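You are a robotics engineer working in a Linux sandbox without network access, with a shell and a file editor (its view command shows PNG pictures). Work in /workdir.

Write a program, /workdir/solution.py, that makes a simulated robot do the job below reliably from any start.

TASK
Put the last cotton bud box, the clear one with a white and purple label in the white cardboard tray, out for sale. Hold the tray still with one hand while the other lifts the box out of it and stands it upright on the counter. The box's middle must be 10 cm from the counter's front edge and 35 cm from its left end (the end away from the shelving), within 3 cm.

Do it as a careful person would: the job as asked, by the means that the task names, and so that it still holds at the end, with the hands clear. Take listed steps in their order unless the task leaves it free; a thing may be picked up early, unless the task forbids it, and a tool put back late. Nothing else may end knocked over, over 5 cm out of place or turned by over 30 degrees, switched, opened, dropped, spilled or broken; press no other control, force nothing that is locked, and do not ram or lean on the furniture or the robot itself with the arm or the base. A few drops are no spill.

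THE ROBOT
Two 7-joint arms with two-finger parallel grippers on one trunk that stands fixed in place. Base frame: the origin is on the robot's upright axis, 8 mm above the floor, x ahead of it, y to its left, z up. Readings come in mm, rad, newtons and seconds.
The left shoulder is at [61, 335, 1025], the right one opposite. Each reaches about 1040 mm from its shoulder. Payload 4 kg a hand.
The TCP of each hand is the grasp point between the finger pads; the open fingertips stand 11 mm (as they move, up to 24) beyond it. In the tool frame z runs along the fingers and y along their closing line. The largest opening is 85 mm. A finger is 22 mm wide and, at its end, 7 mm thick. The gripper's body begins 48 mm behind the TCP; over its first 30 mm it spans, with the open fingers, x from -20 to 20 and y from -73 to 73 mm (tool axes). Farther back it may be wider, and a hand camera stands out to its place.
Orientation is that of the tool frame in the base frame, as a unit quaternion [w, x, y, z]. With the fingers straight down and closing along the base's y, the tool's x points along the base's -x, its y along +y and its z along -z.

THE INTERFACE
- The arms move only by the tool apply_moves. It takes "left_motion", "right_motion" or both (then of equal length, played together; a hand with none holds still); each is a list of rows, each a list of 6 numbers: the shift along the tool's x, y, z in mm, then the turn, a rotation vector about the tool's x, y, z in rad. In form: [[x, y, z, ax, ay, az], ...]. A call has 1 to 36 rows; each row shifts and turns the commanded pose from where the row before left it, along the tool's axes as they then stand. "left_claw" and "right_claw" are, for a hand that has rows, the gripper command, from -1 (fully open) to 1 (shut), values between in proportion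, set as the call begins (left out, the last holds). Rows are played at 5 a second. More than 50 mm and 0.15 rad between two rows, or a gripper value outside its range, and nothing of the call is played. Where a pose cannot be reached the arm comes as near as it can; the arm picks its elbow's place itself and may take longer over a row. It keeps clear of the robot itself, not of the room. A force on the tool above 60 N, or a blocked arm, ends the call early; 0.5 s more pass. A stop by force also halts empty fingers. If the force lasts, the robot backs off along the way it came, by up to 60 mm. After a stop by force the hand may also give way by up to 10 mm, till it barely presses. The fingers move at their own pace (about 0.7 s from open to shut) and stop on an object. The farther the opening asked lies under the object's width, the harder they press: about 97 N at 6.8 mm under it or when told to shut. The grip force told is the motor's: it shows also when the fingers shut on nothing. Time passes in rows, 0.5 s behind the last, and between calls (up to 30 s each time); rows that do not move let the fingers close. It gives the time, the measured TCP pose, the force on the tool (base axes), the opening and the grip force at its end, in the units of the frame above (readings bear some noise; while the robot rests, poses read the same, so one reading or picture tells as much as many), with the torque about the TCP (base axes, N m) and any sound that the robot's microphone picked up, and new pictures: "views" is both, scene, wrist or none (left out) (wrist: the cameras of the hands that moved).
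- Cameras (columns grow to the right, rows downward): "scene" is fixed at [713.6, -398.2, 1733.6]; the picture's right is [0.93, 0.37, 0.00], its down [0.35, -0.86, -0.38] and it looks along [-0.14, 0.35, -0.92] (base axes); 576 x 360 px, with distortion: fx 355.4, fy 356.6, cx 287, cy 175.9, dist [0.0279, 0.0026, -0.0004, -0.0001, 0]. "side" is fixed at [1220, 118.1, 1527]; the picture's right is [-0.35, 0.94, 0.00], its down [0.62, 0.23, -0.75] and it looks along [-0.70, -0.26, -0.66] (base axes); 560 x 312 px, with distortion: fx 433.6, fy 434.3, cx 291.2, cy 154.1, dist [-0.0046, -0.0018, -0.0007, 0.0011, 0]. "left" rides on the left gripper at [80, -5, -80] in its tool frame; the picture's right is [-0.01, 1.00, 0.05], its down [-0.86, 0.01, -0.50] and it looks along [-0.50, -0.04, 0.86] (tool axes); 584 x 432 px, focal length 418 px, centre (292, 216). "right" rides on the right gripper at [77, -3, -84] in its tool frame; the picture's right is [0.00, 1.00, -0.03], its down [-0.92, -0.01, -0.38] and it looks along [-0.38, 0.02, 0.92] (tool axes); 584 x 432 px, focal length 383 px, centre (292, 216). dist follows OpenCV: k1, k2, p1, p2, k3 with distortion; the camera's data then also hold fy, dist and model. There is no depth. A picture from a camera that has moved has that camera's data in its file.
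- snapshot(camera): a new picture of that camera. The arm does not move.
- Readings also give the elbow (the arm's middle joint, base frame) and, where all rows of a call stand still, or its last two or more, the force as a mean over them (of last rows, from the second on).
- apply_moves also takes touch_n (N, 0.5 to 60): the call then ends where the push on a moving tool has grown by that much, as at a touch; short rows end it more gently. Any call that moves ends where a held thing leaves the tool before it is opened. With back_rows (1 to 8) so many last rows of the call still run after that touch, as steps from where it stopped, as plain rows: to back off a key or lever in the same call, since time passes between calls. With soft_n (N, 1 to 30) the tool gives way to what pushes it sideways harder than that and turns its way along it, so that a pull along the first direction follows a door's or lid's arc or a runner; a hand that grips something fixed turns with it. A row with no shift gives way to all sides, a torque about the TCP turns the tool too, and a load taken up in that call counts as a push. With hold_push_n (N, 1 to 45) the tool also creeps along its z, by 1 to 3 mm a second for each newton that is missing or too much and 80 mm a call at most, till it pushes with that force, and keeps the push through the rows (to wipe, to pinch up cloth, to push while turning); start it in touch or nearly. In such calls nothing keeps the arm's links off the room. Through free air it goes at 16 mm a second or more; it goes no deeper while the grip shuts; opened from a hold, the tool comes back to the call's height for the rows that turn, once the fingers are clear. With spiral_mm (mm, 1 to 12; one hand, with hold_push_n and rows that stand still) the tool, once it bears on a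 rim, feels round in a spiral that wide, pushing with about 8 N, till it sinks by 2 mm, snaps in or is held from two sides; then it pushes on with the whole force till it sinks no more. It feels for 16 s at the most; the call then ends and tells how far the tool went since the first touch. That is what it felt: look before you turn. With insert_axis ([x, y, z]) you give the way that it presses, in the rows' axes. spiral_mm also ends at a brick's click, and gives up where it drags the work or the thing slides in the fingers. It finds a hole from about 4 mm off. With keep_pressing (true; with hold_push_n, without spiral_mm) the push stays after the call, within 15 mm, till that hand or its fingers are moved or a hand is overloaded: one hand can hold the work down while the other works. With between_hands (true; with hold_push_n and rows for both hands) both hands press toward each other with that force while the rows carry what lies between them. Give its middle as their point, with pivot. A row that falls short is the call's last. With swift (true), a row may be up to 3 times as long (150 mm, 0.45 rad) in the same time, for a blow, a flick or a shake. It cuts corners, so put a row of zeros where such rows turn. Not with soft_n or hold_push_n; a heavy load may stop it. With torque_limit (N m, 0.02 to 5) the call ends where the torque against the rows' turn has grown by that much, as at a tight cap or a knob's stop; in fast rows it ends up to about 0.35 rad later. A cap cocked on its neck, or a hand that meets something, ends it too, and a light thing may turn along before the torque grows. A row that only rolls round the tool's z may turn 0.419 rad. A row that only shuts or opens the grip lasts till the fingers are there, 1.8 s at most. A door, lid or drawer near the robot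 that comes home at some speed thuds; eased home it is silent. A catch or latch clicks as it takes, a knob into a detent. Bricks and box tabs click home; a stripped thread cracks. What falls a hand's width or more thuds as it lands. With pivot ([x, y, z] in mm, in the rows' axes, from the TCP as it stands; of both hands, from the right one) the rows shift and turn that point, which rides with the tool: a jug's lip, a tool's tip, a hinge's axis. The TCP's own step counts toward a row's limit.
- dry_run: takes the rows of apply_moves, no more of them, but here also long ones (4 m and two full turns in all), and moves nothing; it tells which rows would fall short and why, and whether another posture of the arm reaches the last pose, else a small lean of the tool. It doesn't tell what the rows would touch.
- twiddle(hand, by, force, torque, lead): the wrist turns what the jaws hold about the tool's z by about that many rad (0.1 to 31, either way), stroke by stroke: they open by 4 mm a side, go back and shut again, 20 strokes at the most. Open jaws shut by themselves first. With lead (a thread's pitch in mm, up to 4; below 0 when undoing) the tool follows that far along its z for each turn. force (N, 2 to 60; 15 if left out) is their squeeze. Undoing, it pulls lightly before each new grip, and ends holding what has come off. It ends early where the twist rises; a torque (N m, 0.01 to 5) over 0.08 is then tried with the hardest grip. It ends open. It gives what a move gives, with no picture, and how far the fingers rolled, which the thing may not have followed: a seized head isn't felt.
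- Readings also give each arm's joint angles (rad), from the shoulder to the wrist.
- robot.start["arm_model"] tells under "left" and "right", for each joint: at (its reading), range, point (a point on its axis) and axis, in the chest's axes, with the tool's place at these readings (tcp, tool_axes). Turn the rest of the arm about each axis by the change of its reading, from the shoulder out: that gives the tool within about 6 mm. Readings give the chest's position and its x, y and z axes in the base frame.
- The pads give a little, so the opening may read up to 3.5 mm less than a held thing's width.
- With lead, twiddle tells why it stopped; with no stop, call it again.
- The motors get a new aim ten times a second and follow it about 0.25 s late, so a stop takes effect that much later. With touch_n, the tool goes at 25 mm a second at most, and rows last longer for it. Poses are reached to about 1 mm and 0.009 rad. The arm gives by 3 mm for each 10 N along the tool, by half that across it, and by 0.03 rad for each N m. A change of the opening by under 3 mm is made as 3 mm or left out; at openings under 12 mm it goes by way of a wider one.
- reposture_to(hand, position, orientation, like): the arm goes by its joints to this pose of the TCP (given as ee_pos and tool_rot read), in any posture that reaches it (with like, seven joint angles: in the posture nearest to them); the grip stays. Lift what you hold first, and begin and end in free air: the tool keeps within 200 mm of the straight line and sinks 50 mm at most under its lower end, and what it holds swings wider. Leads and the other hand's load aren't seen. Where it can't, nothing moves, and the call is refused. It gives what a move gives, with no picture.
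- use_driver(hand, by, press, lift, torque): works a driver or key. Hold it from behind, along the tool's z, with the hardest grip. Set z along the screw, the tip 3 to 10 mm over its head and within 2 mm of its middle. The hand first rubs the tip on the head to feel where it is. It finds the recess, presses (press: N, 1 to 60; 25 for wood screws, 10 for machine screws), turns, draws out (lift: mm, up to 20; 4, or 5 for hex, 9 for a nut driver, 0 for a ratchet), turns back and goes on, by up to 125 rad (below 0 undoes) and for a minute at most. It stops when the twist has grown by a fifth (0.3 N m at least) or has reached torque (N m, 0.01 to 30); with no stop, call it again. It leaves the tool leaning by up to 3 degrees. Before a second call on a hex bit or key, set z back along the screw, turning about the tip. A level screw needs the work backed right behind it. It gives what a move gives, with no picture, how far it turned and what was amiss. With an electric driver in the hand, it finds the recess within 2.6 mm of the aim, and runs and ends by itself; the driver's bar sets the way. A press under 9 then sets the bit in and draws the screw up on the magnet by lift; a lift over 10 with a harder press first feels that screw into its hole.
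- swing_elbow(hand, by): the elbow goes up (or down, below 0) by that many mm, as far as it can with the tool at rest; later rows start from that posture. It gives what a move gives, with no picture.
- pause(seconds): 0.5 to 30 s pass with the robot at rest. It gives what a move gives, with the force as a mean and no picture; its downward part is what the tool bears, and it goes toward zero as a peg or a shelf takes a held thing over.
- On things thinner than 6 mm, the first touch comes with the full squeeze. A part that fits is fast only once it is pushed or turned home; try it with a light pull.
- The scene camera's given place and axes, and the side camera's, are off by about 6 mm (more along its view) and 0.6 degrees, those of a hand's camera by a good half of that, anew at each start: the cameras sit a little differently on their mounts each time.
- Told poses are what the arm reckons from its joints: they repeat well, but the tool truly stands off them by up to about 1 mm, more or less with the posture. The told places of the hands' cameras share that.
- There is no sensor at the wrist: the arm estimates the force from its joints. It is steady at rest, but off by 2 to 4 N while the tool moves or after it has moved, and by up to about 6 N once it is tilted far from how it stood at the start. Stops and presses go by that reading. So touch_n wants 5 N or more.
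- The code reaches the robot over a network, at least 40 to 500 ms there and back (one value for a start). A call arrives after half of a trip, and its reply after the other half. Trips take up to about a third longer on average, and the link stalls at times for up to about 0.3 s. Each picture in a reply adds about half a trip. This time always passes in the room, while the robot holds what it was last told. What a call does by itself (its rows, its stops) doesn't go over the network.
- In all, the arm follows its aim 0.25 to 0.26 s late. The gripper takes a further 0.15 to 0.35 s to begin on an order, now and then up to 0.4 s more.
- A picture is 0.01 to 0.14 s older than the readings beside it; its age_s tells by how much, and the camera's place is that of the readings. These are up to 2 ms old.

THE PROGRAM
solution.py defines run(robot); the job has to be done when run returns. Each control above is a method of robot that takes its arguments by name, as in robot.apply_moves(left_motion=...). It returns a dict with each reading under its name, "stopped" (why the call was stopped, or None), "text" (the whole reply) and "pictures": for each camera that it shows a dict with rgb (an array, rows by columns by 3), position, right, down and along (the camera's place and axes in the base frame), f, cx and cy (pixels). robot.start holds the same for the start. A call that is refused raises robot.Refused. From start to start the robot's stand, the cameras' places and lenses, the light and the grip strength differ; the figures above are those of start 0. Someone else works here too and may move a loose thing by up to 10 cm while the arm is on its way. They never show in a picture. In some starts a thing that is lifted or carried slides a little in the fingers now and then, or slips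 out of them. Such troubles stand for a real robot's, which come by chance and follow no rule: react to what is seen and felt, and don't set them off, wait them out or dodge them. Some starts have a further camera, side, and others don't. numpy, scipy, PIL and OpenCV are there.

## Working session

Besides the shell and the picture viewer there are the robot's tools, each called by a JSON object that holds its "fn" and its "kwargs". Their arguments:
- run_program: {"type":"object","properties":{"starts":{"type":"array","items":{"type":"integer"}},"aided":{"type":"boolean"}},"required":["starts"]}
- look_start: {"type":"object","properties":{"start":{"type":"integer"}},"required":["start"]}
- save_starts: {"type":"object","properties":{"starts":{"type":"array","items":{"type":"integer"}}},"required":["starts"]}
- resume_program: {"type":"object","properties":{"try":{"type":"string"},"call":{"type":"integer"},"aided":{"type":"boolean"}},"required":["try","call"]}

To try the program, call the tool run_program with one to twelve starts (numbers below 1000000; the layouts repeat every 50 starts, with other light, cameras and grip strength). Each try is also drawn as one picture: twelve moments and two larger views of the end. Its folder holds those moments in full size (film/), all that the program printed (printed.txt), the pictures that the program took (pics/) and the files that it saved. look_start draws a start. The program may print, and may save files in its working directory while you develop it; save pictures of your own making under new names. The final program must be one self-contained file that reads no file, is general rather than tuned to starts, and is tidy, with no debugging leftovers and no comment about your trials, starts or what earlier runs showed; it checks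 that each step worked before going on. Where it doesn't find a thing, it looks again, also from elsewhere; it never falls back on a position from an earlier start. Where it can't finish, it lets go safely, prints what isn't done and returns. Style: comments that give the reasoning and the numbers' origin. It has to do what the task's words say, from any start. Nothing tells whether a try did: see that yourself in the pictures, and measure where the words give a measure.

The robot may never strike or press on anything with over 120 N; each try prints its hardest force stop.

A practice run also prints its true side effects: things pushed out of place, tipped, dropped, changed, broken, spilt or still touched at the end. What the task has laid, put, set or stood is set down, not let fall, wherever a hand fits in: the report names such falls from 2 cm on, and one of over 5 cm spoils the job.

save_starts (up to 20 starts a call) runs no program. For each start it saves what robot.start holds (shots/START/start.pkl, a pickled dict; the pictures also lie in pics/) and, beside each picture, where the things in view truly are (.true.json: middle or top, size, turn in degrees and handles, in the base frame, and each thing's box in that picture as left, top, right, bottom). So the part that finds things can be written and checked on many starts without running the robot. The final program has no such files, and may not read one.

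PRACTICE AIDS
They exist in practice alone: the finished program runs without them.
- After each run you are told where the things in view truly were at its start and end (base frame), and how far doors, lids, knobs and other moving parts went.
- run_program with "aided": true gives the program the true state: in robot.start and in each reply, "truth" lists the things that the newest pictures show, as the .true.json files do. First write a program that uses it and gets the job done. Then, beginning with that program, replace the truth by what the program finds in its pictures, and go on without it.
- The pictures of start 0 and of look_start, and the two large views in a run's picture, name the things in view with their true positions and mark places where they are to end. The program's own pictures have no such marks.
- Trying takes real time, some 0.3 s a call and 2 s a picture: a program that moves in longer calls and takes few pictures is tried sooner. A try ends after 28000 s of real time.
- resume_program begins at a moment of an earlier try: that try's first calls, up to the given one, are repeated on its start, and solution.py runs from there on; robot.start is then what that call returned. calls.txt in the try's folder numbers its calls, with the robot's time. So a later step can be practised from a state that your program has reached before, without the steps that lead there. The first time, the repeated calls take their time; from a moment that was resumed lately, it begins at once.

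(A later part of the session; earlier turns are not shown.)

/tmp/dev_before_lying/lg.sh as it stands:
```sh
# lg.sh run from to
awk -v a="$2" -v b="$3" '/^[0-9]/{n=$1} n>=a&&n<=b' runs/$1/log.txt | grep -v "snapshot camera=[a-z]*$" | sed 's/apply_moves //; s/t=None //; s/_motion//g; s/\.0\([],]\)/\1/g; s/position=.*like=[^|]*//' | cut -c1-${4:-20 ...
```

```bash
cd /workdir && cat dev/p_counter.py dev/p_plan.py dev/p_motion.py
```

```text
# --------------------------------------------------------------------------- the counter

class Counter(namedtuple("Counter", "origin heading")):
    """The counter's top: a point on its front edge and the heading that leads in from there."""

    @property
    def inward(self):
        return level(self.heading)

    @property
    def leftward(self):
        return level(self.heading + np.pi / 2)

    @property
    def height(self):
        return self.origin[2]

    def at(self, depth, left):
        return self.origin + depth * self.inward + left * self.leftward

    def grid(self, depths, lefts):
        return self.at(np.asarray(depths)[:, None, None], np.asarray(lefts)[None, :, None])

    def place_of(self, points):
        return (points - self.origin) @ self.inward, (points - self.origin) @ self.leftward


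def trim_points(view, height):
    """Where the red trim of the front edge borders on the top, laid on a plane at a height.

    Drawers and doors are red too, so only red with no more red behind it counts."""
    grid = Counter(height * UP, 0.0).grid(np.arange(300, 1150, 2.0), np.arange(-700, 800, 10.0))
    redness = view.read("red", 1.0, grid) - np.median(view.layers["red"])
    red = redness > 0.3
    passed = np.cumsum(red, axis=0)
    last = red[:-60] & (passed[60:] == passed[:-60]) & ~np.isnan(redness[4:-56])
    return grid[:-60][last]


def find_front_edge(views, heights):
    """The level line, at one of these heights, on which most trim of all views falls; or None."""
    middle = np.mean(heights)
    traces = [(view.pos, trim_points(view, middle)) for view in views]
    best = np.zeros((0, 3))
    for height in heights:
        points = np.vstack([eye + (trace - eye) * (eye[2] - height) / (eye[2] - middle)
                            for eye, trace in traces])
        for heading in np.arange(-25, 25, 0.5) * DEG if len(points) else ():
            depth = points @ level(heading)
            ordered = np.sort(depth)
            # A band 10 mm wide allows for the cameras' errors.
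            counts = np.searchsorted(ordered, ordered + 10) - np.arange(len(depth))
            if counts.max() > len(best):
                near = ordered[counts.argmax()]
                best = points[(depth >= near) & (depth < near + 10)]
    if len(best) < 18:
        return None
    slope, x = np.polyfit(best[:, 1], best[:, 0], 1)
    return Counter(np.array([x, 0.0, best[0, 2]]), -np.arctan(slope))


def find_left_end(view, counter):
    """The counter with its origin at the front left corner, or None if that is not in view.

    There the trim ends, and along a line inward the blue top gives way to the floor."""
    lefts = counter.place_of(view.pos)[1] + np.arange(-300, 400, 2.0)
    top = counter.grid(np.arange(15, 200, 5.0), lefts)
    trim = view.read("red", 1.0, counter.grid(np.arange(-14, 10, 2.0), lefts)).max(0)
    trim -= np.median(view.layers["red"])
    if not (trim > 0.3).any():
        return None
    last_red = lefts[trim > 0.3].max()
    bare = lefts[(trim < 0.3) & (lefts > last_red)]
    if len(bare) < 10:
        return None
    inner, outer = (view.read("pale", 2.0, top + s * 4 * counter.leftward) for s in (-1, 1))
    votes = np.tanh((outer - inner) / 0.15)
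    step = np.nansum(votes, 0) / (np.isfinite(votes).sum(0) + 5)
    step[(lefts < last_red - 15) | (lefts > bare[0] + 15)] = 0
    _note("end", last_red, bare[0], lefts[step.argmax()], 100 * step.max())
    if step.max() < 0.25:
        return None
    return Counter(counter.at(0, lefts[step.argmax()]), counter.heading)


def spot_tray(views, counter):
    """A rough place of the tray on the front part of the counter, or None."""
    places = counter.grid(np.arange(50, 300, 12.0), np.arange(-650, 500, 12.0)).reshape(-1, 3)
    places = places + TRAY_SIZE[2] / 2 * UP
    fits = [follow([view], tray_cues, tray, 12) for view in views
            for tray in scan([view], tray_cues(12), TRAY_SIZE, places, np.arange(0, 180, 12) * DEG, 3)]
    tray, score = surest(fits)
    _note("spot", tray.pos, np.array([100 * f[1] for f in fits]))
    return tray.pos if score > 0.35 else None


class Clutter:
    """A map of where other things stand on the counter: wherever its own colour doesn't show."""

    CELL = 5.0

    def __init__(self, counter):
        self.counter = counter
        self.cells = counter.grid(np.arange(0, 420, self.CELL), -np.arange(0, 1000, self.CELL))
        self.taken = np.zeros(self.cells.shape[:2], bool)
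        self.distances = np.full(self.taken.shape, 1000.0)

    def update(self, views, known):
        """Take in new views, leaving out what the known blocks cover or hide."""
        seen, bare = np.zeros_like(self.taken), np.zeros_like(self.taken)
        for view in views:
            colour = np.stack([view.read(name, 3.0, self.cells) for name in ("pale", "red", "grey")], -1)
            ray = (view.pos - self.cells) / (view.pos[2] - self.counter.height)
            for block, height in product(known, range(0, 110, 15)):
                colour[block.distance(self.cells + height * ray) < 18] = np.nan
            visible = np.isfinite(colour).all(-1)
            front = colour[4:45][visible[4:45]]
            if len(front) > 300:
                seen |= visible
                # Shadows darken the top but hardly tint it.
                bare |= (np.abs(colour - np.median(front, axis=0)) < (0.17, 0.12, 0.45)).all(-1)
        self.taken[seen] = ~bare[seen]
        self.taken[:4], self.taken[:, :4] = False, False
        solid = cv2.morphologyEx(self.taken.astype(np.uint8), cv2.MORPH_OPEN, np.ones((3, 3)))
        solid[-1] = 1
        self.distances = self.CELL * distance_transform_edt(solid == 0)

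    def distance(self, points):
        depth, left = self.counter.place_of(points)
        return map_coordinates(self.distances, [depth / self.CELL, -left / self.CELL],
                               order=1, mode="nearest")


# ------------------------------------------------------------------------------ planning

STRADDLE = 28.0   # opening that passes the tray's wall with 12 mm to spare on each side
OVER_RIM = 11.0   # the box is carried no higher than needed, so a slip is a short fall
OVER_TOP = 15.0   # its foot over the bare counter
HOVER = 50.0      # a hand that much above its grasp is clear of the box
FORK_DEPTH = 26.0  # how far below the lid the fingertips go to turn the box

Grasp = namedtuple("Grasp", "cost pose skew")
# One hand takes the box by `grasp`, the other the tray by `hold`. With a swivel, the box is
# only turned by that angle, to be lifted under the next plan.
Plan = namedtuple("Plan", "cost hand grasp hold swivel", defaults=(None, None, None, 0.0))
NO_PLAN = Plan(np.inf)


def cheapest(options, default=None):
    return min(options, key=lambda option: option[0], default=default)


def facing_out(arm, pose, within=115 * DEG):
    """The camera's side points away from the shoulder, so the wrist's roll has room both ways."""
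    return abs(wrap(heading_of(pose.rot[:, 0]) - arm.bearing(pose.pos))) < within


def levelled(pose, box, point, foot):
    """The pose that holds the box upright, with its middle over a point and its foot at a height."""
    return carried(pose, box, standing(*point[:2], foot, box.heading, box.size))


def box_grasps(arm, box):
    """Reachable grasps across the box's narrow side, over its middle, the best first.

    The tray stands at the end of both arms' reach, so the hand tilts along the box. If that
    is not enough it is skewed against the box, which then has to be turned to it."""
    grasps = []
    for flip, skew, tilt in product((0, 180), (0, -3, 3, -7, 7, -12, 12, -18, 18, -25, 25),
                                    (15, 22, 30, 37, 45, 52)):
        # The links close in 23 mm behind the TCP; they must stay above the lid.
        depth = 23 * np.cos(tilt * DEG) - LINK_HALF * np.sin(tilt * DEG)
        pose = Pose(box.at(UP) - depth * box.rot[:, 2], box.rot @ aim((flip + skew) * DEG, tilt * DEG))
        lifted = levelled(pose, box, box.pos, box.foot + 40)
        if pose.rot[2, 2] < -0.4 and facing_out(arm, pose) and arm.reaches(pose, lifted):
            grasps.append(Grasp(3 * abs(skew) + 0.5 * abs(tilt - 22), pose, skew * DEG))
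    return sorted(grasps, key=lambda grasp: grasp.cost)


def box_forks(arm, box, swivel):
    """Places astride the box's top from which the fingers can swivel it where it stands.

    They need not lie flat on it for that, so the hand may lean the way the arm points,
    whatever the box's heading."""
    forks = []
    for way, tilt, off in product((-1, 1), (8, 13, 18, 23), (0, 28)):
        along = way * box.rot[:, 0]
        z = aim(arm.bearing(box.pos) - swivel / 2, tilt * DEG)[:, 2]
        y = np.cross(z, along) / norm(np.cross(z, along))
        # The middle of the fingers' part below the lid, 10 mm past the TCP, lies in the box's plane.
        pose = Pose(box.at(UP) + off * along - FORK_DEPTH / 2 * UP - 10 * z,
                    np.column_stack([np.cross(y, z), y, z]))
        if all(facing_out(arm, end, 145 * DEG) and arm.reaches(end, shifted(end, HOVER * UP))
               for end in (pose, swivelled(pose, box.pos, swivel))):
            forks.append(Grasp(0.5 * tilt + 0.1 * off, pose, 0.0))
    return forks


def edge_grasp(box, way, tilt):
    """Across a block at the upper edge of one end, with the fingers slanting toward its middle."""
    end = way * box.rot[:, 0]
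    # 15 mm in from both faces keeps the edge 21 mm behind the TCP, short of the links.
    return Pose(box.at((way, 0, 1)) - 15 * (end + UP), aim(heading_of(-end), tilt))


def fallen_grasps(arm, box, tray):
    """Reachable edge grasps with room for the fingers: at either end of a flat box, at the
    lid's side of one that stands on its end."""
    grasps = []
    for way, tilt in product((-1, 1), (25, 35, 45, 54, 62)) if box.flat else [(1, 45)]:
        pose = edge_grasp(box, way, tilt * DEG)
        room = min(wall.gap(hand_balls(pose, FULL_OPENING)) for wall in walls_of(tray))
        # The balls stand 4 mm proud of the fingertips.
        if room > -4 and facing_out(arm, pose) and arm.reaches(pose, shifted(pose, 90 * UP)):
            grasps.append(Grasp(0.5 * abs(tilt - 45) + 3 * max(0, 8 - room), pose, 0.0))
    return grasps


def end_stand(arm, grasp, box, tray, clutter):
    """A clear place to stand a flat box on its end, as a block whose x points to the lid; or None.

    The same hand has to reach it there twice, from two sides a quarter turn apart."""
    counter, stands = clutter.counter, []
    for depth, left, heading in product((100, 75), range(-150, -900, -50), range(0, 360, 15)):
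        stand = standing(*counter.at(depth, left), heading * DEG, box.size[[1, 2, 0]])
        poses = [upended(grasp, box, stand), rolled(edge_grasp(stand, 1, 45 * DEG))]
        room = min(tray.distance(stand.at(-0.7 * UP)), *clutter.distance(stand.pos[None]))
        if room > 85 and all(facing_out(arm, rolled(pose), 80 * DEG)
                             and arm.reaches(pose, shifted(pose, HOVER * UP)) for pose in poses):
            # Easiest for the arm is the middle of its range, about 600 mm.
            stands.append((sum((arm.stretch(pose) - 600) ** 2 for pose in poses) / 100
                           + abs(left + FROM_LEFT_END) + 100 - depth, stand))
    return cheapest(stands, (0, None))[1]


def upended(grasp, box, stand):
    """The hand's pose when the flat box has got to its stand, with the gripped end up."""
    end = np.sign((grasp.pos - box.pos) @ box.rot[:, 0]) * UP
    lid = stand.rot[:, 0]
    return carried(grasp, box, Pose(stand.pos, np.column_stack([end, lid, np.cross(end, lid)])))


def tray_holds(arm, tray, box):
    """Reachable pinches on a wall of the tray that keep clear of the box, as (cost, pose)."""
    holds = []
    for wall, way, tilt, extra in product(walls_of(tray), (-1, 1), np.array([25, 35, 45, 55]) * DEG,
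                                          (0, 25, 50)):
        axis = wall.size.argmax()
        along = way * wall.rot[:, axis]
        # The pads' lowest corner goes 20 mm down the wall, and the hand far enough along it
        # for its links to pass 6 mm over the wall behind.
        rise = tip_reach(0) * np.cos(tilt) + PAD_HALF * np.sin(tilt) - 20
        ahead = (6 - rise + LINK_HALF / np.sin(tilt)) * np.tan(tilt) + CARD + extra
        pose = Pose(wall.at(UP) + rise * UP + (ahead - wall.size[axis] / 2) * along,
                    aim(heading_of(along), tilt))
        if facing_out(arm, pose) and arm.reaches(pose, shifted(pose, HOVER * UP)):
            room = min(box.gap(hand_balls(shifted(pose, z * UP), STRADDLE)) for z in (0, 20, 40))
            if room > 3:
                holds.append((2 * max(0, 12 - room) + 0.05 * extra + 5 * abs(tilt - 45 * DEG), pose))
    return holds


def detour(arm, start, end, price, free_heading=False):
    """The cheapest way between two poses, as (cost, poses), or None.

    It is found by dynamic programming over stations along the straight line. At each the
    hand may stand off the line, in 20 mm steps, and be turned about the vertical, in 10
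    degree steps. `price(pose, is_last)` is infinite where the hand may not be."""
    aside = np.cross(end.pos - start.pos, UP)
    aside = aside / norm(aside) if norm(aside) > 1 else level(0)
    parts = [0, 0, *np.linspace(0, 1, 2 + int(norm(end.pos - start.pos) / 45))[1:], 1]
    ways = {(0, 0): (0.0, [])}
    for station, part in enumerate(parts, 1):
        last = station == len(parts)
        middle = between(start, end, part)
        arrivals = {}
        for ((off, twist), (cost, poses)), i, j in product(ways.items(), range(-2, 3), range(-2, 3)):
            node, total = (off + i, twist + j), cost + 0.15 * i * i + 0.1 * j * j
            allowed = abs(node[0]) <= 7 and abs(node[1]) <= 12
            if last:
                allowed = node[0] == 0 and (free_heading or node[1] == 0)
            if allowed and total < arrivals.get(node, (np.inf,))[0]:
                arrivals[node] = total, poses
        ways = {}
        for (off, twist), (cost, poses) in arrivals.items():
            pose = Pose(middle.pos + 20 * off * aside, turn(10 * DEG * twist * UP) @ middle.rot)
            if arm.reaches(pose, spare=6) and facing_out(arm, pose):
                cost += price(pose, last) + 0.05 * abs(off)
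                if np.isfinite(cost):
                    ways[off, twist] = cost, poses + [pose]
    return cheapest(ways.values())


def crowding(room, least, enough):
    """A cost that rises as the room falls from `enough`, and is infinite below `least`."""
    return np.inf if room < least else max(0, enough - room) ** 2 / 100


def gap_from_above(box, block):
    balls = block_balls(box)
    balls[:, 2] = block.pos[2]
    return block.gap(balls)


def near_tray(box, tray):
    return gap_from_above(box, tray) < 12


def carry_route(arm, grasp, box, goal, tray, clutter, other_arm):
    """The way of the hand from a grasp on the box to over the goal, as (cost, poses), or None."""
    high, low, walls = tray.top + OVER_RIM, goal[2] + OVER_TOP, walls_of(tray)
    course = level(heading_of(goal - box.pos))

    def lowered(pose):
        return shifted(pose, (low - high) * UP)

    def price(pose, last):
        over_tray = near_tray(carried(box, grasp, pose), tray)
        if last:
            pose = shifted(pose, (goal[2] - high - 4) * UP)
        elif not over_tray:
            pose = lowered(pose)
        held = carried(box, grasp, pose)
        load = block_balls(held)
        # A box that slips topples most easily when it moves broadside or lands along the rim.
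        askew = (held.rot[:, 1] @ course) ** 2 + sum(
            (held.rot[:, 0] @ wall.rot[:, wall.size.argmax()]) ** 2
            for wall in walls if over_tray and gap_from_above(held, wall) < 0)
        room = gap(np.vstack([arm.balls(pose, box.size[1]), load]), other_arm)
        # The box stays over the counter all the way, and off the other things on it.
        return (crowding(room, 6, 40) + (np.inf if last and over_tray else 4 * askew)
                + crowding(clutter.counter.place_of(load[:, :3])[0].min(), -np.inf, 35)
                + 6 * crowding(clutter.distance(load[:, :3]).min(), -np.inf, 28))

    found = detour(arm, levelled(grasp, box, box.pos, high), levelled(grasp, box, goal, high),
                   price, free_heading=True)
    if not found or found[0] > 200:  # that much means tight at nearly every station
        return None
    poses = [levelled(grasp, box, box.pos, high), *found[1]]
    over = [i for i, pose in enumerate(poses) if near_tray(carried(box, grasp, pose), tray)]
    clear = over[-1] + 2 if over else 0
    return found[0], poses[:clear] + [lowered(pose) for pose in poses[min(clear, len(poses) - 1):]]


class Planner(namedtuple("Planner", "arms tray goal clutter failed")):
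    """Shares the work out between the hands. `failed` lists the holds that came to nothing."""

    def holding_arm(self, hand, hold):
        return self.arms[hand].balls(hold, STRADDLE, self.arms[hand].elbow(hold, 80 * DEG))

    def pairings(self, hand, grasps, box):
        """A hand's grasps with the other's holds that leave them room, the best first."""
        plans = []
        for cost, hold in tray_holds(self.arms[OTHER[hand]], self.tray, box):
            cost += sum(40 for old in self.failed
                        if norm(old.pos - hold.pos) + 100 * norm(turn_between(old.rot, hold.rot)) < 15)
            holding = self.holding_arm(OTHER[hand], hold)
            for grasp in grasps:
                room = min(gap(self.arms[hand].balls(shifted(grasp.pose, z * UP), FULL_OPENING), holding)
                           for z in (-15, 0, HOVER))
                plans.append(Plan(grasp.cost + cost + 2 * crowding(room, 4, 35), hand, grasp, hold))
        return sorted(plans, key=lambda plan: plan.cost)

    def lifting(self, hand, box):
        """The best plan by which this hand takes the box to the goal.

        The holding hand should be able to stay until the box stands. Failing that it holds
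        while the box comes out; a box that is out already may be moved without it."""
        grasps, best = box_grasps(self.arms[hand], box)[:12], NO_PLAN
        if grasps and not near_tray(box, self.tray):
            best = Plan(grasps[0].cost + 100, hand, grasps[0])
        for plan in self.pairings(hand, grasps, box)[:24]:
            if plan.cost + 5 >= best.cost:
                break
            route = carry_route(self.arms[hand], plan.grasp.pose, box, self.goal, self.tray,
                                self.clutter, self.holding_arm(OTHER[hand], plan.hold))
            best = cheapest([best, plan._replace(cost=plan.cost + (route[0] if route else 300))])
        return best

    def turning(self, box, swivel):
        """The right hand, which is nearer, swivels the box so that the left can take it."""
        sweep = np.vstack([swivelled(box, box.pos, angle).at(list(product((-1, 1), (-1, 1), [-0.7])))
                           for angle in np.linspace(0, swivel, 8)])
        forks = box_forks(self.arms["right"], box, swivel)
        if not forks or self.tray.distance(sweep).max() > -CARD:
            return NO_PLAN
        first = cheapest([Plan(80, "right", cheapest(forks)), *self.pairings("right", forks, box)])
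        then = self.lifting("left", swivelled(box, box.pos, swivel))
        return first._replace(cost=45 + 10 * abs(swivel) + first.cost + then.cost, swivel=swivel)

    def raising(self, hand, box):
        """The best plan by which this hand picks up a box that lies flat or stands on its end."""
        arm = self.arms[hand]
        grasps = [grasp for grasp in fallen_grasps(arm, box, self.tray)
                  if box.on_end or end_stand(arm, grasp.pose, box, self.tray, self.clutter)]
        if gap_from_above(box, self.tray) < -20:
            return cheapest([NO_PLAN, *self.pairings(hand, grasps, box)])
        return cheapest([NO_PLAN, *(Plan(grasp.cost, hand, grasp) for grasp in grasps)])

    def plan(self, box, may_turn):
        if box.flat or box.on_end:
            return cheapest(self.raising(hand, box) for hand in HANDS)
        best = cheapest(self.lifting(hand, box) for hand in HANDS)
        if may_turn and best.cost > 70:
            turns = [self.turning(box, angle * DEG) for angle in (-60, 20, 30, 40, 55, 75)]
            best = cheapest([best, *turns])
        return best

# -------------------------------------------------------------------------------- motion

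class Body:
    """The robot's controls in terms of poses, with its latest readings."""

    def __init__(self, robot):
        self.robot = robot
        self.now = robot.start
        self.arms = {hand: Arm(hand, robot.start) for hand in HANDS}

    def pose(self, hand):
        w, x, y, z = self.now[hand + "_tool_rot"]
        return Pose(np.array(self.now[hand + "_ee_pos"], float),
                    Rotation.from_quat([x, y, z, w]).as_matrix())

    def opening(self, hand):
        return self.now[hand + "_grip_width"]

    def squeeze(self, hand):
        return self.now[hand + "_gripper_force"]

    def balls(self, hand):
        return self.arms[hand].balls(self.pose(hand), self.opening(hand),
                                     np.array(self.now[hand + "_elbow"]))

    def is_at(self, hand, pose):
        here = self.pose(hand)
        return norm(here.pos - pose.pos) < 5 and norm(turn_between(here.rot, pose.rot)) < 0.05

    def move(self, routes, step=35.0, **options):
        """Lead hands through their lists of poses, by `step` mm a row at most (5 rows a second).

        Tells whether they all arrived without a stop."""
        legs = {}
        for hand, route in routes.items():
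            stops = [self.pose(hand), *route]
            # A row may turn 0.15 rad to 50 mm of shift; slow rows turn slowly too.
            rows = [max(norm(b.pos - a.pos) / step,
                        norm(turn_between(a.rot, b.rot)) / min(0.13, step / 150), 1e-6)
                    for a, b in zip(stops, stops[1:])]
            legs[hand] = stops, np.concatenate([[0], np.cumsum(rows)])
        count = int(np.ceil(max(marks[-1] for _, marks in legs.values())))
        motions = {}
        for hand, (stops, marks) in legs.items():
            places = np.interp(np.linspace(0, marks[-1], count + 1), marks, np.arange(len(stops)))
            poses = [between(stops[int(p)], stops[int(np.ceil(p))], p % 1) for p in places]
            motions[hand + "_motion"] = [
                [*((b.pos - a.pos) @ a.rot).tolist(), *turn_between(a.rot, b.rot).tolist()]
                for a, b in zip(poses, poses[1:])]
        for first in range(0, count, 36):
            part = {name: rows[first:first + 36] for name, rows in motions.items()}
            self.now = self.robot.apply_moves(**part, **options)
            if self.now["stopped"]:
                return False
        return all(self.is_at(hand, route[-1]) for hand, route in routes.items())

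    def set_jaws(self, hand, opening):
        claw = float(np.clip(1 - 2 * opening / FULL_OPENING, -1, 1))
        self.now = self.robot.apply_moves(**{hand + "_motion": [[0.0] * 6] * 2,
                                             hand + "_claw": claw})

    def travel(self, hand, target, things=()):
        """Take an empty hand to a pose, round the other arm and the given blocks if need be."""
        arm, start, other = self.arms[hand], self.pose(hand), self.balls(OTHER[hand])

        def room(pose):
            balls = arm.balls(pose, self.opening(hand))
            return min([gap(balls, other)] + [thing.gap(balls) for thing in things])

        least = min(12, room(start) - 2, room(target) - 2)
        route = [target]
        if any(room(between(start, target, part)) < least for part in np.linspace(0, 1, 15)):
            found = detour(arm, start, target, lambda pose, _: crowding(room(pose), least, 40))
            if not found:
                return False
            route = found[1]
        return self.move({hand: route})

    def half_roll(self, hand):
        """Poses that roll the hand half a turn about its fingers, the way its last joint has room."""
        way = -SIDE[hand] * np.copysign(1, self.now[hand + "_joint angles"][6])
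        return [rolled(self.pose(hand), way * part * np.pi / 3) for part in (1, 2, 3)]

    def reposture(self, hand, pose):
        """Go to a pose with the elbow up and out and the wrist's joints in mid range."""
        x, y, z, w = Rotation.from_matrix(pose.rot).as_quat().tolist()
        try:
            self.now = self.robot.reposture_to(hand=hand, position=pose.pos.tolist(),
                                               orientation=[w, x, y, z],
                                               like=[-0.2, 0.6, -0.5, 1.5, 0.0, 0.7, 0.2])
        except self.robot.Refused:
            return False
        return self.is_at(hand, pose)

    def lower_elbow(self, hand):
        """Lay the arm flat, so that the other can pass over it."""
        by = self.arms[hand].elbow(self.pose(hand), 80 * DEG)[2] - self.now[hand + "_elbow"][2]
        if by < -25:
            # A refusal does no harm: ways are planned round the elbow as it is read.
            with suppress(self.robot.Refused):
                self.now = self.robot.swing_elbow(hand=hand, by=float(by))
```

```bash
cd /workdir && cat dev/p_job.py
```

```text
# ------------------------------------------------------------------------------- the job

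def alike(a, b, within):
    """Two sightings of a thing agree: its ends are in the same places."""
    twist = abs(wrap(a.heading - b.heading, np.pi))
    return norm(a.pos - b.pos) + twist * a.size[0] / 2 < within


class Job:
    def __init__(self, robot):
        self.robot = robot
        self.body = Body(robot)
        self.offsets = {hand: np.zeros(3) for hand in HANDS}
        self.cameras = {}
        for hand in HANDS:
            picture, pose = robot.start["pictures"][hand], self.body.pose(hand)
            # Things are centred a little above the picture's middle, away from the fingers.
            ray = np.array(picture["along"]) - 0.1 * np.array(picture["down"])
            self.cameras[hand] = (picture["position"] - pose.pos) @ pose.rot, ray @ pose.rot
        self.counter = self.clutter = self.tray = self.box = self.box_size = None
        self.holder = None   # the hand that has the tray's wall between its fingers
        self.gripped = None  # the lifting hand's view and the box's place when it was gripped

    @property
    def goal(self):
        return self.counter.at(FROM_FRONT, -FROM_LEFT_END)

    @property
    def things(self):
        return [thing for thing in (self.tray, self.box) if thing is not None]

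    # Looking.

    def shoot(self, camera):
        picture = self.robot.snapshot(camera=camera)["pictures"][camera]
        pose = self.body.pose(camera) if camera in HANDS else None
        return camera, picture, pose, np.vstack([self.body.balls(hand) for hand in HANDS])

    def develop(self, shot):
        camera, picture, pose, hiding = shot
        return View(picture, hiding, pose.rot @ self.offsets[camera] if pose else 0.0)

    def look(self, *cameras):
        return [self.develop(self.shoot(camera)) for camera in cameras]

    def look_pose(self, hand, target, distance, swerve=0.0, tilt=28):
        """A pose that aims a hand's camera at a point, as steeply as the reach allows."""
        arm, (eye, ray) = self.body.arms[hand], self.cameras[hand]
        for extra, tilt in product((0, 50, 100, 150, 200), range(tilt, 68, 4)):
            rot = aim(arm.bearing(target) + swerve, tilt * DEG)
            pose = Pose(target - rot @ (eye + (distance + extra) * ray), rot)
            if arm.stretch(pose) < WRIST_REACH:
                break
        return pose

    def rest_pose(self, hand):
        """In front of the shoulder, short of the counter and well above it."""
        return Pose(np.array([540, 330 * SIDE[hand], self.counter.height + 240]), aim(0, 28 * DEG))

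    def unfold(self, hand):
        """Turn the camera to the far side, where it looks down on what a tilted hand reaches for."""
        rest = self.rest_pose(hand)
        if not self.body.reposture(hand, rest):
            halfway = Pose(rest.pos, aim(-SIDE[hand] * 90 * DEG, 0))
            if not self.body.move({hand: [halfway, rest]}) and not self.body.reposture(hand, rest):
                raise Trouble(f"the {hand} arm does not get to its working posture")

    def survey_counter(self):
        """The front edge from the first pictures, then the left end from above it."""
        heights = np.arange(650, 960, 5.0)
        fixed = [name for name in self.robot.start["pictures"] if name not in HANDS]
        self.counter = (find_front_edge([View(p) for p in self.robot.start["pictures"].values()], heights)
                        or find_front_edge(self.look(*fixed, *HANDS), heights))
        if not self.counter:
            raise Trouble("the counter's front edge was not found")
        for hand in HANDS:
            self.unfold(hand)
        for left in (430, 580, 280, 500, 730, 130):
            self.body.travel("left", self.look_pose("left", self.counter.at(90, left), 340))
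            shot = self.shoot("left")
            # The height is still rough, so the edge is fitted anew as this view shows it.
            view = self.develop(shot)
            edge = find_front_edge([view], [self.counter.height])
            if edge and abs(edge.heading - self.counter.heading) < 5 * DEG and find_left_end(view, edge):
                return shot
        raise Trouble("the counter's left end was not found")

    def survey_tray(self):
        """Look down on the tray with the right hand; if it is not there, search along the edge."""
        fixed = [name for name in self.robot.start["pictures"] if name not in HANDS]
        for left in (None, None, -150, -350, 50, -550):
            place = (spot_tray(self.look(*fixed), self.counter) if left is None
                     else self.counter.at(130, left))
            if place is None:
                continue
            guess = standing(*place[:2], self.counter.height, 0, TRAY_SIZE)
            self.body.travel("right", self.look_pose("right", guess.pos, 310))
            shot = self.shoot("right")
            tray, score = find([self.develop(shot)], tray_cues, guess, 130, 12)
            _note("first tray", tray.pos, 100 * score)
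            if score > 0.4:
                self.tray = tray
                return shot
        raise Trouble("the tray was not found")

    def look_from_both_sides(self, target):
        """Both hands' pictures of a place, from far enough apart to give its height."""
        poses = {hand: self.look_pose(hand, target, 290, -SIDE[hand] * swerve, 48)
                 for hand, swerve in (("left", 0.3), ("right", 0.6))}
        for hand in sorted(HANDS, key=lambda hand: norm(self.body.pose(hand).pos - target)):
            self.body.travel(hand, poses[hand], self.things)
        return [self.shoot(hand) for hand in HANDS]

    def views_from_both_sides(self, target):
        return [self.develop(shot) for shot in self.look_from_both_sides(target)]

    def survey_things(self, earlier):
        """Measure the tray and the box in three views, of which the first is from above."""
        for _ in range(3):
            shots = [self.survey_tray(), *self.look_from_both_sides(self.tray.pos)]
            for hand in HANDS:
                own = [shot[1] for shot in (earlier, *shots) if shot[0] == hand]
                self.offsets[hand] = camera_offset([self.robot.start["pictures"][hand], *own],
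                                                   self.body.pose(hand), self.body.opening(hand))
            views = [self.develop(shot) for shot in shots]
            tray = measure(views, tray_cues, self.tray, 6)
            guess = standing(*tray.pos[:2], tray.foot + CARD, tray.heading, BOX_SIZE)
            box = measure(views, lid_cues, find(views, lid_cues, guess, 130, 4)[0], 6)
            # A thing that was moved between the pictures does not fit them all.
            fits = [(thing, *follow([view], cues, thing)) for view in views
                    for thing, cues in ((tray, tray_cues), (box, lid_cues))]
            _note("things", tray.pos, tray.size, box.pos, box.size, np.array([100 * f[2] for f in fits]))
            if all(score > 0.22 and alike(thing, fit, 12) for thing, fit, score in fits):
                height = box.top - tray.foot - CARD
                self.tray = tray
                self.box = standing(*box.pos[:2], tray.foot + CARD, box.heading, [*box.size[:2], height])
                return views
        raise Trouble("the tray and the box did not show alike in all pictures")

    def feel_height(self):
        """The counter's height, by touching it with the left fingertips where the box is to stand."""
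        body, seen = self.body, self.counter.height
        rot = aim(body.arms["left"].bearing(self.goal), 35 * DEG)
        below = tip_reach(FULL_OPENING) * abs(rot[2, 2]) + PAD_HALF * abs(rot[2, 0])
        touching = Pose(self.goal + below * UP, rot)
        if not body.travel("left", shifted(touching, 100 * UP), self.things):
            return seen
        body.move({"left": [shifted(touching, 22 * UP)]}, 20)
        body.move({"left": [shifted(touching, -14 * UP)]}, 2, touch_n=7)
        felt = body.pose("left").pos[2] - below
        touched = body.now["stopped"]
        body.move({"left": [shifted(touching, 130 * UP)]})
        _note("felt", felt, seen)
        # The cameras are good to about 5 mm; a stop much farther off was not the counter.
        return felt if touched and abs(felt - seen) < 12 else seen

    def find_corner(self, views, height):
        """The first view shows the left end; all of them show the front edge."""
        edge = find_front_edge(views, [height])
        counter = edge and find_left_end(views[0], edge)
        if not counter:
            raise Trouble("the counter's corner was not found")
        self.counter = counter

    def survey(self):
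        """Measure the counter's corner, the tray and the box."""
        end_shot = self.survey_counter()
        views = self.survey_things(end_shot)
        above, views = views[0], [self.develop(end_shot), *views]
        self.find_corner(views, self.tray.foot)
        self.find_corner(views, self.feel_height())
        # What the cameras saw too high they also saw too small, so both are measured once more.
        rise = (self.counter.height - self.tray.foot) * UP
        tray, box = (measure([above], cues, thing._replace(pos=thing.pos + rise), 0)
                     for thing, cues in ((self.tray, tray_cues), (self.box, lid_cues)))
        self.tray, self.box = (standing(*new.pos[:2], old.foot + rise[2], new.heading, [*new.size[:2], old.size[2]])
                               for new, old in ((tray, self.tray), (box, self.box)))
        _note("corner", self.counter.origin, "tray", self.tray.pos, self.tray.size, "box", self.box.pos, self.box.size)
        self.box_size = self.box.size
        self.clutter = Clutter(self.counter)
        self.clutter.update(views + self.look("scene"), self.things)

    def resting(self, box, order=UPRIGHT):
        """The box on what is under it: the tray's floor or the counter."""
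        inside = self.tray.distance(np.append(box.pos[:2], self.tray.pos[2])) < 0
        return standing(*box.pos[:2], self.counter.height + CARD * inside, box.heading,
                        self.box_size[order])

    def accept(self, views, box, score):
        """Take a sighting as the box's place if it is sure enough, and tell whether it was."""
        _note("sight box", box.pos, box.size[2], box.heading / DEG, box.lean / DEG, len(views), 100 * score)
        # A single view has to be surer when it shows the box where it was not expected.
        found = score > (0.28 if len(views) > 1 or alike(box, self.box, 8) else 0.4)
        if found:
            self.box = box
        return found

    def sight_lid(self, views, reach):
        """Update the box's place if the views show it upright or leaning on the tray's rim."""
        box, _ = find(views, lid_cues, self.resting(self.box), reach)
        box, score = follow(views, lid_cues, self.resting(box), 1.5)
        if self.gripped:
            leaning, its_score = find_leaning(views, box.size, self.tray)
            # The rim's height and the box's length allow no lean under 17 degrees.
            if leaning.lean > 17 * DEG and its_score > score + 0.04:
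                box, score = leaning, its_score
        return self.accept(views, box, score)

    def sight_fallen(self, views, reach, orders=(FLAT, ON_END)):
        """Update the box's place if the views show it lying flat or standing on its end."""
        return any(self.accept(views, *find_fallen(views, self.resting(self.box, order), reach))
                   for order in orders)

    def sight_tray(self, views, reach):
        tray, score = find(views, tray_cues, self.tray, reach)
        _note("sight tray", tray.pos, tray.heading / DEG, 100 * score)
        if score > 0.2:
            self.tray = tray
        return score > 0.2

    def unmoved(self):
        """Look again with both hands: are the tray and the box still where they were?"""
        before, views = self.things, self.look(*HANDS)
        sight_box = self.sight_fallen if self.box.flat else self.sight_lid
        return (self.sight_tray(views, 130) and sight_box(views, 130)
                and all(alike(a, b, 10) for a, b in zip(before, self.things)))

    def inspect_box(self, hand):
        """Look for the box from far enough to see what is round its last known place."""
        return (self.body.travel(hand, self.look_pose(hand, self.box.pos, 290), self.things)
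                and self.sight_lid(self.look(hand), 130))

    def find_again(self):
        """With both hands free, find the tray and the box anew, looking from several places."""
        for left in (0, 120, -120):
            looked_at = self.tray.pos + left * self.counter.leftward
            views = self.views_from_both_sides(looked_at)
            if self.sight_tray(views, 200):
                break
        else:
            raise Trouble("the tray was lost from sight")
        for place in (self.box.pos, self.tray.pos, (self.tray.pos + self.goal) / 2, self.goal):
            if norm((place - looked_at)[:2]) > 60:
                looked_at, views = place, self.views_from_both_sides(place)
            self.box = self.box._replace(pos=place)
            if any(self.sight_lid(some, 170) or self.sight_fallen(some, 130)
                   for some in (views, views[:1], views[1:])):
                self.clutter.update(views + self.look("scene"), self.things)
                return
        raise Trouble("the box was lost from sight")

    # Holding the tray.

    def take_hold(self, plan):
        """Bring both hands over their places and pinch the tray's wall."""
        body, holder = self.body, OTHER[plan.hand]
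        if plan.hold is None:
            body.travel(holder, self.rest_pose(holder), self.things)
            return body.travel(plan.hand, shifted(plan.grasp.pose, HOVER * UP), self.things)
        # The goal lies to the left, so a right hand with the box has to pass over the left arm.
        crossing = holder == "left"
        if crossing:
            body.lower_elbow(holder)
        body.set_jaws(holder, STRADDLE)
        if not body.travel(holder, shifted(plan.hold, (HOVER + 15) * UP), self.things):
            return False
        if crossing:
            body.lower_elbow(holder)
        if not body.travel(plan.hand, shifted(plan.grasp.pose, HOVER * UP), self.things):
            return False
        planned = self.tray
        if not self.unmoved():
            return False
        self.holder = holder
        if not body.move({holder: [shifted(plan.hold, self.tray.pos - planned.pos)]}, 5, touch_n=8):
            return False
        if not self.unmoved():
            return False
        # Asked for 1.5 mm, empty jaws come to rest without force, and card stops them short.
        body.set_jaws(holder, 1.5)
        return 2 < body.opening(holder) < 8 and body.squeeze(holder) > 10

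    def let_go_of_tray(self):
        if self.holder:
            hand, self.holder = self.holder, None
            self.body.set_jaws(hand, STRADDLE)
            pose = self.body.pose(hand)
            # Up just off the wall and then back, since the other arm may be overhead.
            back = 30 * UP - 90 * level(heading_of(pose.rot[:, 2]))
            self.body.move({hand: [shifted(pose, 28 * UP), shifted(pose, back)]}, 14)

    def make_way_for(self, hand):
        """The other hand lets go of the tray and leaves."""
        self.let_go_of_tray()
        self.body.travel(OTHER[hand], self.rest_pose(OTHER[hand]), self.things)

    def stand_back(self):
        """Let go of the tray and raise both hands clear of everything."""
        self.let_go_of_tray()
        body, clear = self.body, self.counter.height + 170
        for hand in sorted(HANDS, key=lambda hand: -body.arms[hand].wrist(body.pose(hand))[2]):
            pose = body.pose(hand)
            rise = clear - pose.pos[2]
            if rise > 0:
                inward = level(body.arms[hand].bearing(pose.pos))
                body.move({hand: [shifted(pose, rise * (UP - 0.3 * inward))]}, 25)
            if body.pose(hand).rot[2, 0] < -0.2:  # the camera is on the under side
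                body.move({hand: body.half_roll(hand)})
        waiting = [hand for hand in HANDS if not body.travel(hand, self.rest_pose(hand), self.things)]
        for hand in waiting:
            body.travel(hand, self.rest_pose(hand), self.things)
        for hand in HANDS:
            if body.opening(hand) < FULL_OPENING - 3:
                body.set_jaws(hand, FULL_OPENING)

    # Moving the box.

    def has_box(self, hand):
        return self.body.squeeze(hand) > 8 and abs(self.body.opening(hand) - self.box.size[1]) < 4

    def release(self, hand):
        """Open the jaws and rise off the box."""
        self.body.set_jaws(hand, FULL_OPENING)
        pose = self.body.pose(hand)
        top = self.counter.height + CARD + self.box.top - self.box.foot
        rise = max(top + HOVER - pose.pos[2], 0)
        inward = level(self.body.arms[hand].bearing(pose.pos))
        self.body.move({hand: [shifted(pose, rise / 2 * UP), shifted(pose, rise * (UP - 0.1 * inward))]}, 17)

    def straddle(self, hand, pose):
        """Lower the open fingers round the box; any touch on the way ends it."""
        return self.body.move({hand: [shifted(pose, 35 * UP), pose]}, 5, touch_n=8)

    def swivel(self, hand, angle):
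        start = self.body.pose(hand)
        self.body.move({hand: [swivelled(start, self.box.pos, part * angle) for part in (0.33, 0.67, 1)]}, 10)
        self.box = swivelled(self.box, self.box.pos, angle)

    def turn_box(self, hand, fork, angle):
        """Turn the box where it stands, between fingers that leave it 1 mm of play."""
        if self.straddle(hand, fork):
            self.body.set_jaws(hand, self.box.size[1] + FORK_DEPTH * abs(fork.rot[2, 1]) + 1)
            self.swivel(hand, angle)
        self.release(hand)

    def grip(self, hand, grasp):
        """Go down round the box and close on it. Tells whether the pads lie flat on its sides."""
        body = self.body
        if not self.straddle(hand, grasp.pose):
            self.release(hand)
            return False
        # The box is thin plastic: 4 mm under its width gives about half the full squeeze,
        # and only a gripper that proves weak is shut all the way.
        body.set_jaws(hand, self.box.size[1] - 4)
        if body.squeeze(hand) < 22:
            body.set_jaws(hand, self.box.size[1] - 8)
        if self.has_box(hand) and body.opening(hand) < self.box.size[1] + 2.5:
            return True
        if grasp.skew and body.squeeze(hand) > 8:
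            # The box is wedged askew: turn it where it stands, to be gripped squarely next.
            self.swivel(hand, grasp.skew + np.sign(grasp.skew) * 8 * DEG)
        self.release(hand)
        return False

    def box_in_hand(self, hand):
        """See how the box now sits in the fingers."""
        box, score = follow_held(*self.gripped, *self.look(hand))
        _note("in hand", box.pos, box.lean / DEG, 100 * score)
        if score > 0.5:
            self.box = box

    def carry(self, hand, route, step, **options):
        """Move with the box. Tells whether the hand arrived and still has it."""
        start = self.body.pose(hand)
        arrived = self.body.move({hand: route}, step, **options)
        self.box = carried(self.box, start, self.body.pose(hand))
        return arrived and self.has_box(hand)

    def bring_over_goal(self, hand):
        """Lift the gripped box and carry it. Tells whether it hangs over the goal."""
        body = self.body
        for _ in range(5):
            if not self.has_box(hand):
                break
            over_tray = near_tray(self.box, self.tray)
            foot = self.tray.top + OVER_RIM if over_tray else self.counter.height + OVER_TOP
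            self.carry(hand, [levelled(body.pose(hand), self.box, self.box.pos, foot)], 10)
            if not self.has_box(hand):
                break
            route = carry_route(body.arms[hand], body.pose(hand), self.box, self.goal, self.tray,
                                self.clutter, body.balls(OTHER[hand]))
            _note("route", route and route[0])
            self.box_in_hand(hand)
            # A box that has slid is raised again, or it would catch on the rim. Once half
            # of the pads' 25 mm hold is gone, it is better set down and gripped anew.
            if self.box.foot < foot - 13:
                break
            if self.box.foot < foot - 4:
                continue
            if route and self.carry(hand, route[1], 20):
                return True
            if not route:
                # There is no way past the holding arm. The box is out, so that arm may leave.
                self.make_way_for(hand)
        return False

    def set_down(self, hand):
        """Lower the box slowly until what is under it bears it. Tells whether it was felt to land."""
        for _ in range(3):
            # The aim is 8 mm low: 2 mm for the arm's give and the rest for the heights' error.
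            drop = self.box.foot - self.counter.height + 8
            self.carry(hand, [shifted(self.body.pose(hand), -drop * UP)], 2, touch_n=6)
            if not self.has_box(hand):
                return False
            if self.box.foot < self.counter.height + CARD + 2:
                return True
            self.box_in_hand(hand)
            if self.box.foot < self.counter.height + CARD + 2:
                return True
        return False

    def move_box(self, hand, grasp):
        """From over the box: grip, lift out, carry and set down. Tells whether all that went through."""
        if not self.grip(hand, grasp):
            return False
        # Closing jaws have turned the box square to them.
        self.box = self.box._replace(rot=turn(grasp.skew * self.box.rot[:, 2]) @ self.box.rot)
        self.gripped = *self.look(hand), self.box
        if self.bring_over_goal(hand):
            self.box_in_hand(hand)
            if self.box.lean > 2.5 * DEG or norm((self.box.pos - self.goal)[:2]) > 5:
                upright = levelled(self.body.pose(hand), self.box, self.goal, self.goal[2] + 10)
                self.carry(hand, [upright], 10)
        landed = self.has_box(hand) and self.set_down(hand)
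        self.release(hand)
        self.box = self.resting(self.box)
        return landed

    def tumble(self, hand, grasp, end):
        """Grip the box and, half a roll of the wrist later, set it down with the hand at `end`.

        With the fingers slanting at 45 degrees, that roll swaps level and upright."""
        if not self.grip(hand, Grasp(0, grasp, 0.0)):
            return
        self.gripped = *self.look(hand), self.box
        # No corner swings farther below the TCP than the box is long.
        height = self.counter.height + self.box_size[0] + 10
        going = self.carry(hand, [shifted(grasp, (height - grasp.pos[2]) * UP)], 10)
        if self.holder:
            self.make_way_for(hand)
        if (going and self.carry(hand, [rolled(shifted(end, (height - end.pos[2]) * UP))], 20)
                and self.carry(hand, self.body.half_roll(hand), 20)):
            self.carry(hand, [shifted(end, 20 * UP)], 5, touch_n=6)
        if self.has_box(hand):
            self.set_down(hand)
        self.release(hand)

    def raise_box(self, hand, grasp):
        """Take a fallen box a step nearer to upright.

        The jaws cannot span its length, so from lying flat it has to go by way of its end."""
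        body, planned = self.body, self.box
        if not (self.sight_fallen(self.look(hand), 15) and alike(planned, self.box, 12)):
            return
        grasp = carried(grasp, planned, self.box)
        if self.box.flat:
            stand = end_stand(body.arms[hand], grasp, self.box, self.tray, self.clutter)
            if stand:
                self.tumble(hand, grasp, upended(grasp, self.box, stand))
        # The camera swings under the hand as it rolls; 75 mm up, it clears the box.
        elif body.move({hand: [shifted(grasp, 75 * UP)]}) and body.move({hand: body.half_roll(hand)}):
            self.tumble(hand, rolled(grasp), shifted(grasp, (self.box_size[2] - self.box_size[0]) * UP))

    def next_grasp(self, hand):
        """The best grasp that is clear of the other arm, and like the hand's present pose."""
        arm, here, other = self.body.arms[hand], self.body.pose(hand), self.body.balls(OTHER[hand])

        def cost(grasp):
            room = min(gap(arm.balls(shifted(grasp.pose, z * UP), FULL_OPENING), other) for z in (0, HOVER))
            return grasp.cost + crowding(room, 4, 20) + 40 * norm(turn_between(here.rot, grasp.pose.rot))

        best = min(box_grasps(arm, self.box), key=cost, default=None)
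        return best if best and cost(best) < 110 else None

    def in_place(self):
        """The box is upright and within half the allowed 30 mm of the goal."""
        return self.box.lean < 3 * DEG and norm((self.box.pos - self.goal)[:2]) < 15

    def work(self, hand):
        """With the tray held, go on until the box has been set down in its place or a new plan is needed.

        A box that slipped is picked up and set down again, even if it fell near the goal."""
        landed = False
        for _ in range(6):
            if not (self.sight_lid(self.look(hand), 90) or self.inspect_box(hand)):
                return False
            if landed and self.in_place():
                return True
            grasp = self.next_grasp(hand)
            if not grasp or (not self.holder and near_tray(self.box, self.tray)):
                return False
            above = shifted(grasp.pose, HOVER * UP)
            here = self.body.pose(hand)
            if norm(here.pos - above.pos) > 25 or norm(turn_between(here.rot, above.rot)) > 0.3:
                if not (self.body.travel(hand, above, self.things) and self.sight_lid(self.look(hand), 90)):
                    return False
                grasp = self.next_grasp(hand) or grasp
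            _note("grasp", hand, grasp.cost, grasp.skew / DEG, np.arccos(-grasp.pose.rot[2, 2]) / DEG)
            landed = self.move_box(hand, grasp)
        return False

    def do(self):
        self.survey()
        failed = []
        for attempt in range(14):
            box = self.box
            may_turn = attempt < 4 and near_tray(box, self.tray) and box.lean < 3 * DEG
            plan = Planner(self.body.arms, self.tray, self.goal, self.clutter, failed).plan(box, may_turn)
            if not plan.hand:
                raise Trouble("the hands cannot reach the box and the tray together")
            _note("plan", plan.hand, plan.cost, plan.grasp.skew / DEG, plan.swivel / DEG)
            placed = False
            if not self.take_hold(plan):
                failed += [plan.hold] if plan.hold else []
            elif box.flat or box.on_end:
                self.raise_box(plan.hand, carried(plan.grasp.pose, box, self.box))
            elif plan.swivel:
                self.turn_box(plan.hand, shifted(plan.grasp.pose, self.box.pos - box.pos), plan.swivel)
            else:
                placed = self.work(plan.hand)
            self.stand_back()
            if not (placed and self.inspect_box("left")):
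                self.find_again()
            if placed and self.in_place():
                depth, left = self.counter.place_of(self.box.pos)
                print(f"The box stands {depth:.0f} mm from the front edge and {-left:.0f} mm from the left end.")
                return
        raise Trouble("the box could not be brought to its place")

    def give_up(self):
        """Set down what is held, let go and get clear."""
        if self.box is None:
            return
        for hand in HANDS:
            if self.has_box(hand):
                self.set_down(hand)
                self.release(hand)
        self.stand_back()


def run(robot):
    job = Job(robot)
    try:
        job.do()
    except (Trouble, robot.Refused) as why:
        print(f"Not done: the box does not stand in its place, because {why}.")
        with suppress(robot.Refused):
            job.give_up()
```

```bash
cd /workdir && cat dev/t_log.py dev/rep.py dev/lg.sh dev/ed.py dev/mk.sh; ls; ls runs 2>/dev/null | tail -20
```

```text
_run = run
class _Spy:
    def __init__(s, robot):
        s._r = robot; s.start = robot.start; s.Refused = robot.Refused; s.n = 0; s.rec = []
        s.f = open('log.txt', 'w'); s.last = {}
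        s.keep('start', {}, robot.start)
    def keep(s, name, kw, r):
        import copy
        q = {k: v for k, v in r.items() if k != 'pictures'}
        q['pictures'] = {c: {**p, 'rgb': cv2.imencode('.png', np.ascontiguousarray(p['rgb']))[1]} for c, p in (r.get('pictures') or {}).items()}
        s.rec.append((name, kw, q))
        a = ' '.join(f'{k}={len(v) if k.endswith("motion") else (round(v,2) if isinstance(v,float) else v)}' for k, v in kw.items())
        line = f"{s.n} t={r.get('time_s')} {name} {a}"
        for h in HANDS:
            if (h + '_motion' in kw or kw.get('hand') == h) and h + '_ee_pos' in r:
                line += f" | {h[0]} {r[h+'_ee_pos']} F{r[h+'_ft_force']} w{r[h+'_grip_width']} g{r[h+'_gripper_force']}"
        for l in r['text'].split('\n'):
            if l and not l.startswith(('left_', 'right_', 'chest', 'time_s', 'pictures','taken')) and 'joints allow' not in l: line += ' !! ' + l[:170]
        for t in r.get('truth') or []:
            if t['name'] in ('display tray', 'cotton bud box'):
                v = (t['centre'], t['yaw'], t['tilt'])
                if s.last.get(t['name']) != v: line += f" ## {t['name'][-4:]} {v}"
                s.last[t['name']] = v
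        s.f.write(line + '\n'); s.f.flush()
    def __getattr__(s, name):
        def call(**kw):
            s.n += 1
            try: r = getattr(s._r, name)(**kw)
            except s._r.Refused as e:
                s.f.write(f'{s.n} {name} REFUSED {e}\n'); s.rec.append((name, kw, str(e))); raise
            s.keep(name, kw, r); return r
        return call
def run(robot):
    import pickle
    spy = _Spy(robot)
    globals()['_note'] = lambda *a: (spy.f.write('   > ' + ' '.join(str(np.round(x, 1)) if isinstance(x, (float, np.ndarray)) else str(x) for x in a) + '\n'), spy.f.flush())
    try: _run(spy)
    finally: pickle.dump(spy.rec, open('rec.pkl', 'wb'))
import sys,glob,pickle,numpy as np,re
for d in sorted(glob.glob(f'runs/{sys.argv[1]}*')):
    try: r=pickle.load(open(d+'/rec.pkl','rb'))
    except Exception: print(d,'no rec');continue
    TH={}
    for n,k,q in r:
        if not isinstance(q,str):
            for t in q.get('truth') or []: TH[t['name']]=t
    L=open(d+'/log.txt').read();e=''
    if 'stocking counter' in TH:
        c=TH['stocking counter'];b=TH['cotton bud box'];a=np.radians(c['yaw']);u=np.array([np.cos(a),np.sin(a)]);v=np.array([-u[1],u[0]])
        rel=np.array(b['centre'][:2])-c['top'][:2];e=f"true {rel@v+c['size'][1]/2:.0f},{rel@u+c['size'][0]/2:.0f}(+11) tilt {b['tilt']}"
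    print(d[5:],e,'|',' '.join(re.findall(r'> plan (.*)',L)),'| routes',' '.join(re.findall(r'> route (.*)',L)),'| grasps',L.count('> grasp'),'slips',L.count('left the tool'),'short',L.count('out of reach'),'ref',L.count('REFUSED'),'|',open(d+'/printed.txt').read().strip()[-110:].replace('The box stands ','').replace('mm from the front edge and','').replace('mm from the left end.',''))
# lg.sh run from to
awk -v a="$2" -v b="$3" '/^[0-9]/{n=$1} n>=a&&n<=b' runs/$1/log.txt | sed 's/## tray ([^)]*) *//' | grep -v "snapshot camera=[a-z]* *$" | grep -v "> lying\|> sight tray" | sed 's/apply_moves //; s/t=None //; s/_motion//g; s/\.0\([],]\)/\1/g; s/position=.*like=[^|]*//; s/F\[[^]]*\] //; s/ t=[0-9.]*//; s/the force on the tool changed by as much as was asked[^#]*/TOUCH /; s/\([0-9][0-9]\)\.[0-9]*\([], ]\)/\1\2/g' | grep -v "snapshot camera=[a-z]* *$" | cut -c1-${4:-200}
def sub(f,a,b):
    f='dev/'+f;s=open(f).read();assert s.count(a)==1,(f,a,s.count(a));open(f,'w').write(s.replace(a,b))
def block(f,a,z,b):
    f='dev/'+f;s=open(f).read();assert s.count(a)==1,(f,a,s.count(a));i=s.index(a);j=s.index(z,i+len(a)) if z else len(s);open(f,'w').write(s[:i]+b+s[j:])
cd /workdir; cat dev/p_geom.py dev/p_see.py $(ls dev/p_counter.py dev/p_fallen.py 2>/dev/null) $(ls dev/p_plan.py 2>/dev/null) dev/p_motion.py $(ls dev/p_job.py 2>/dev/null) > dev/lib.py
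cat dev/lib.py $1 dev/t_log.py > solution.py
dev
pics
runs
shots
solution.py
start0
012_start23
012_start25
012_start7
013_start14
013_start15
013_start16
013_start2
013_start20
013_start26
013_start35
013_start5
014_start15
014_start18
014_start22
014_start8
015_start12
015_start18
015_start20
015_start32
015_start34
```

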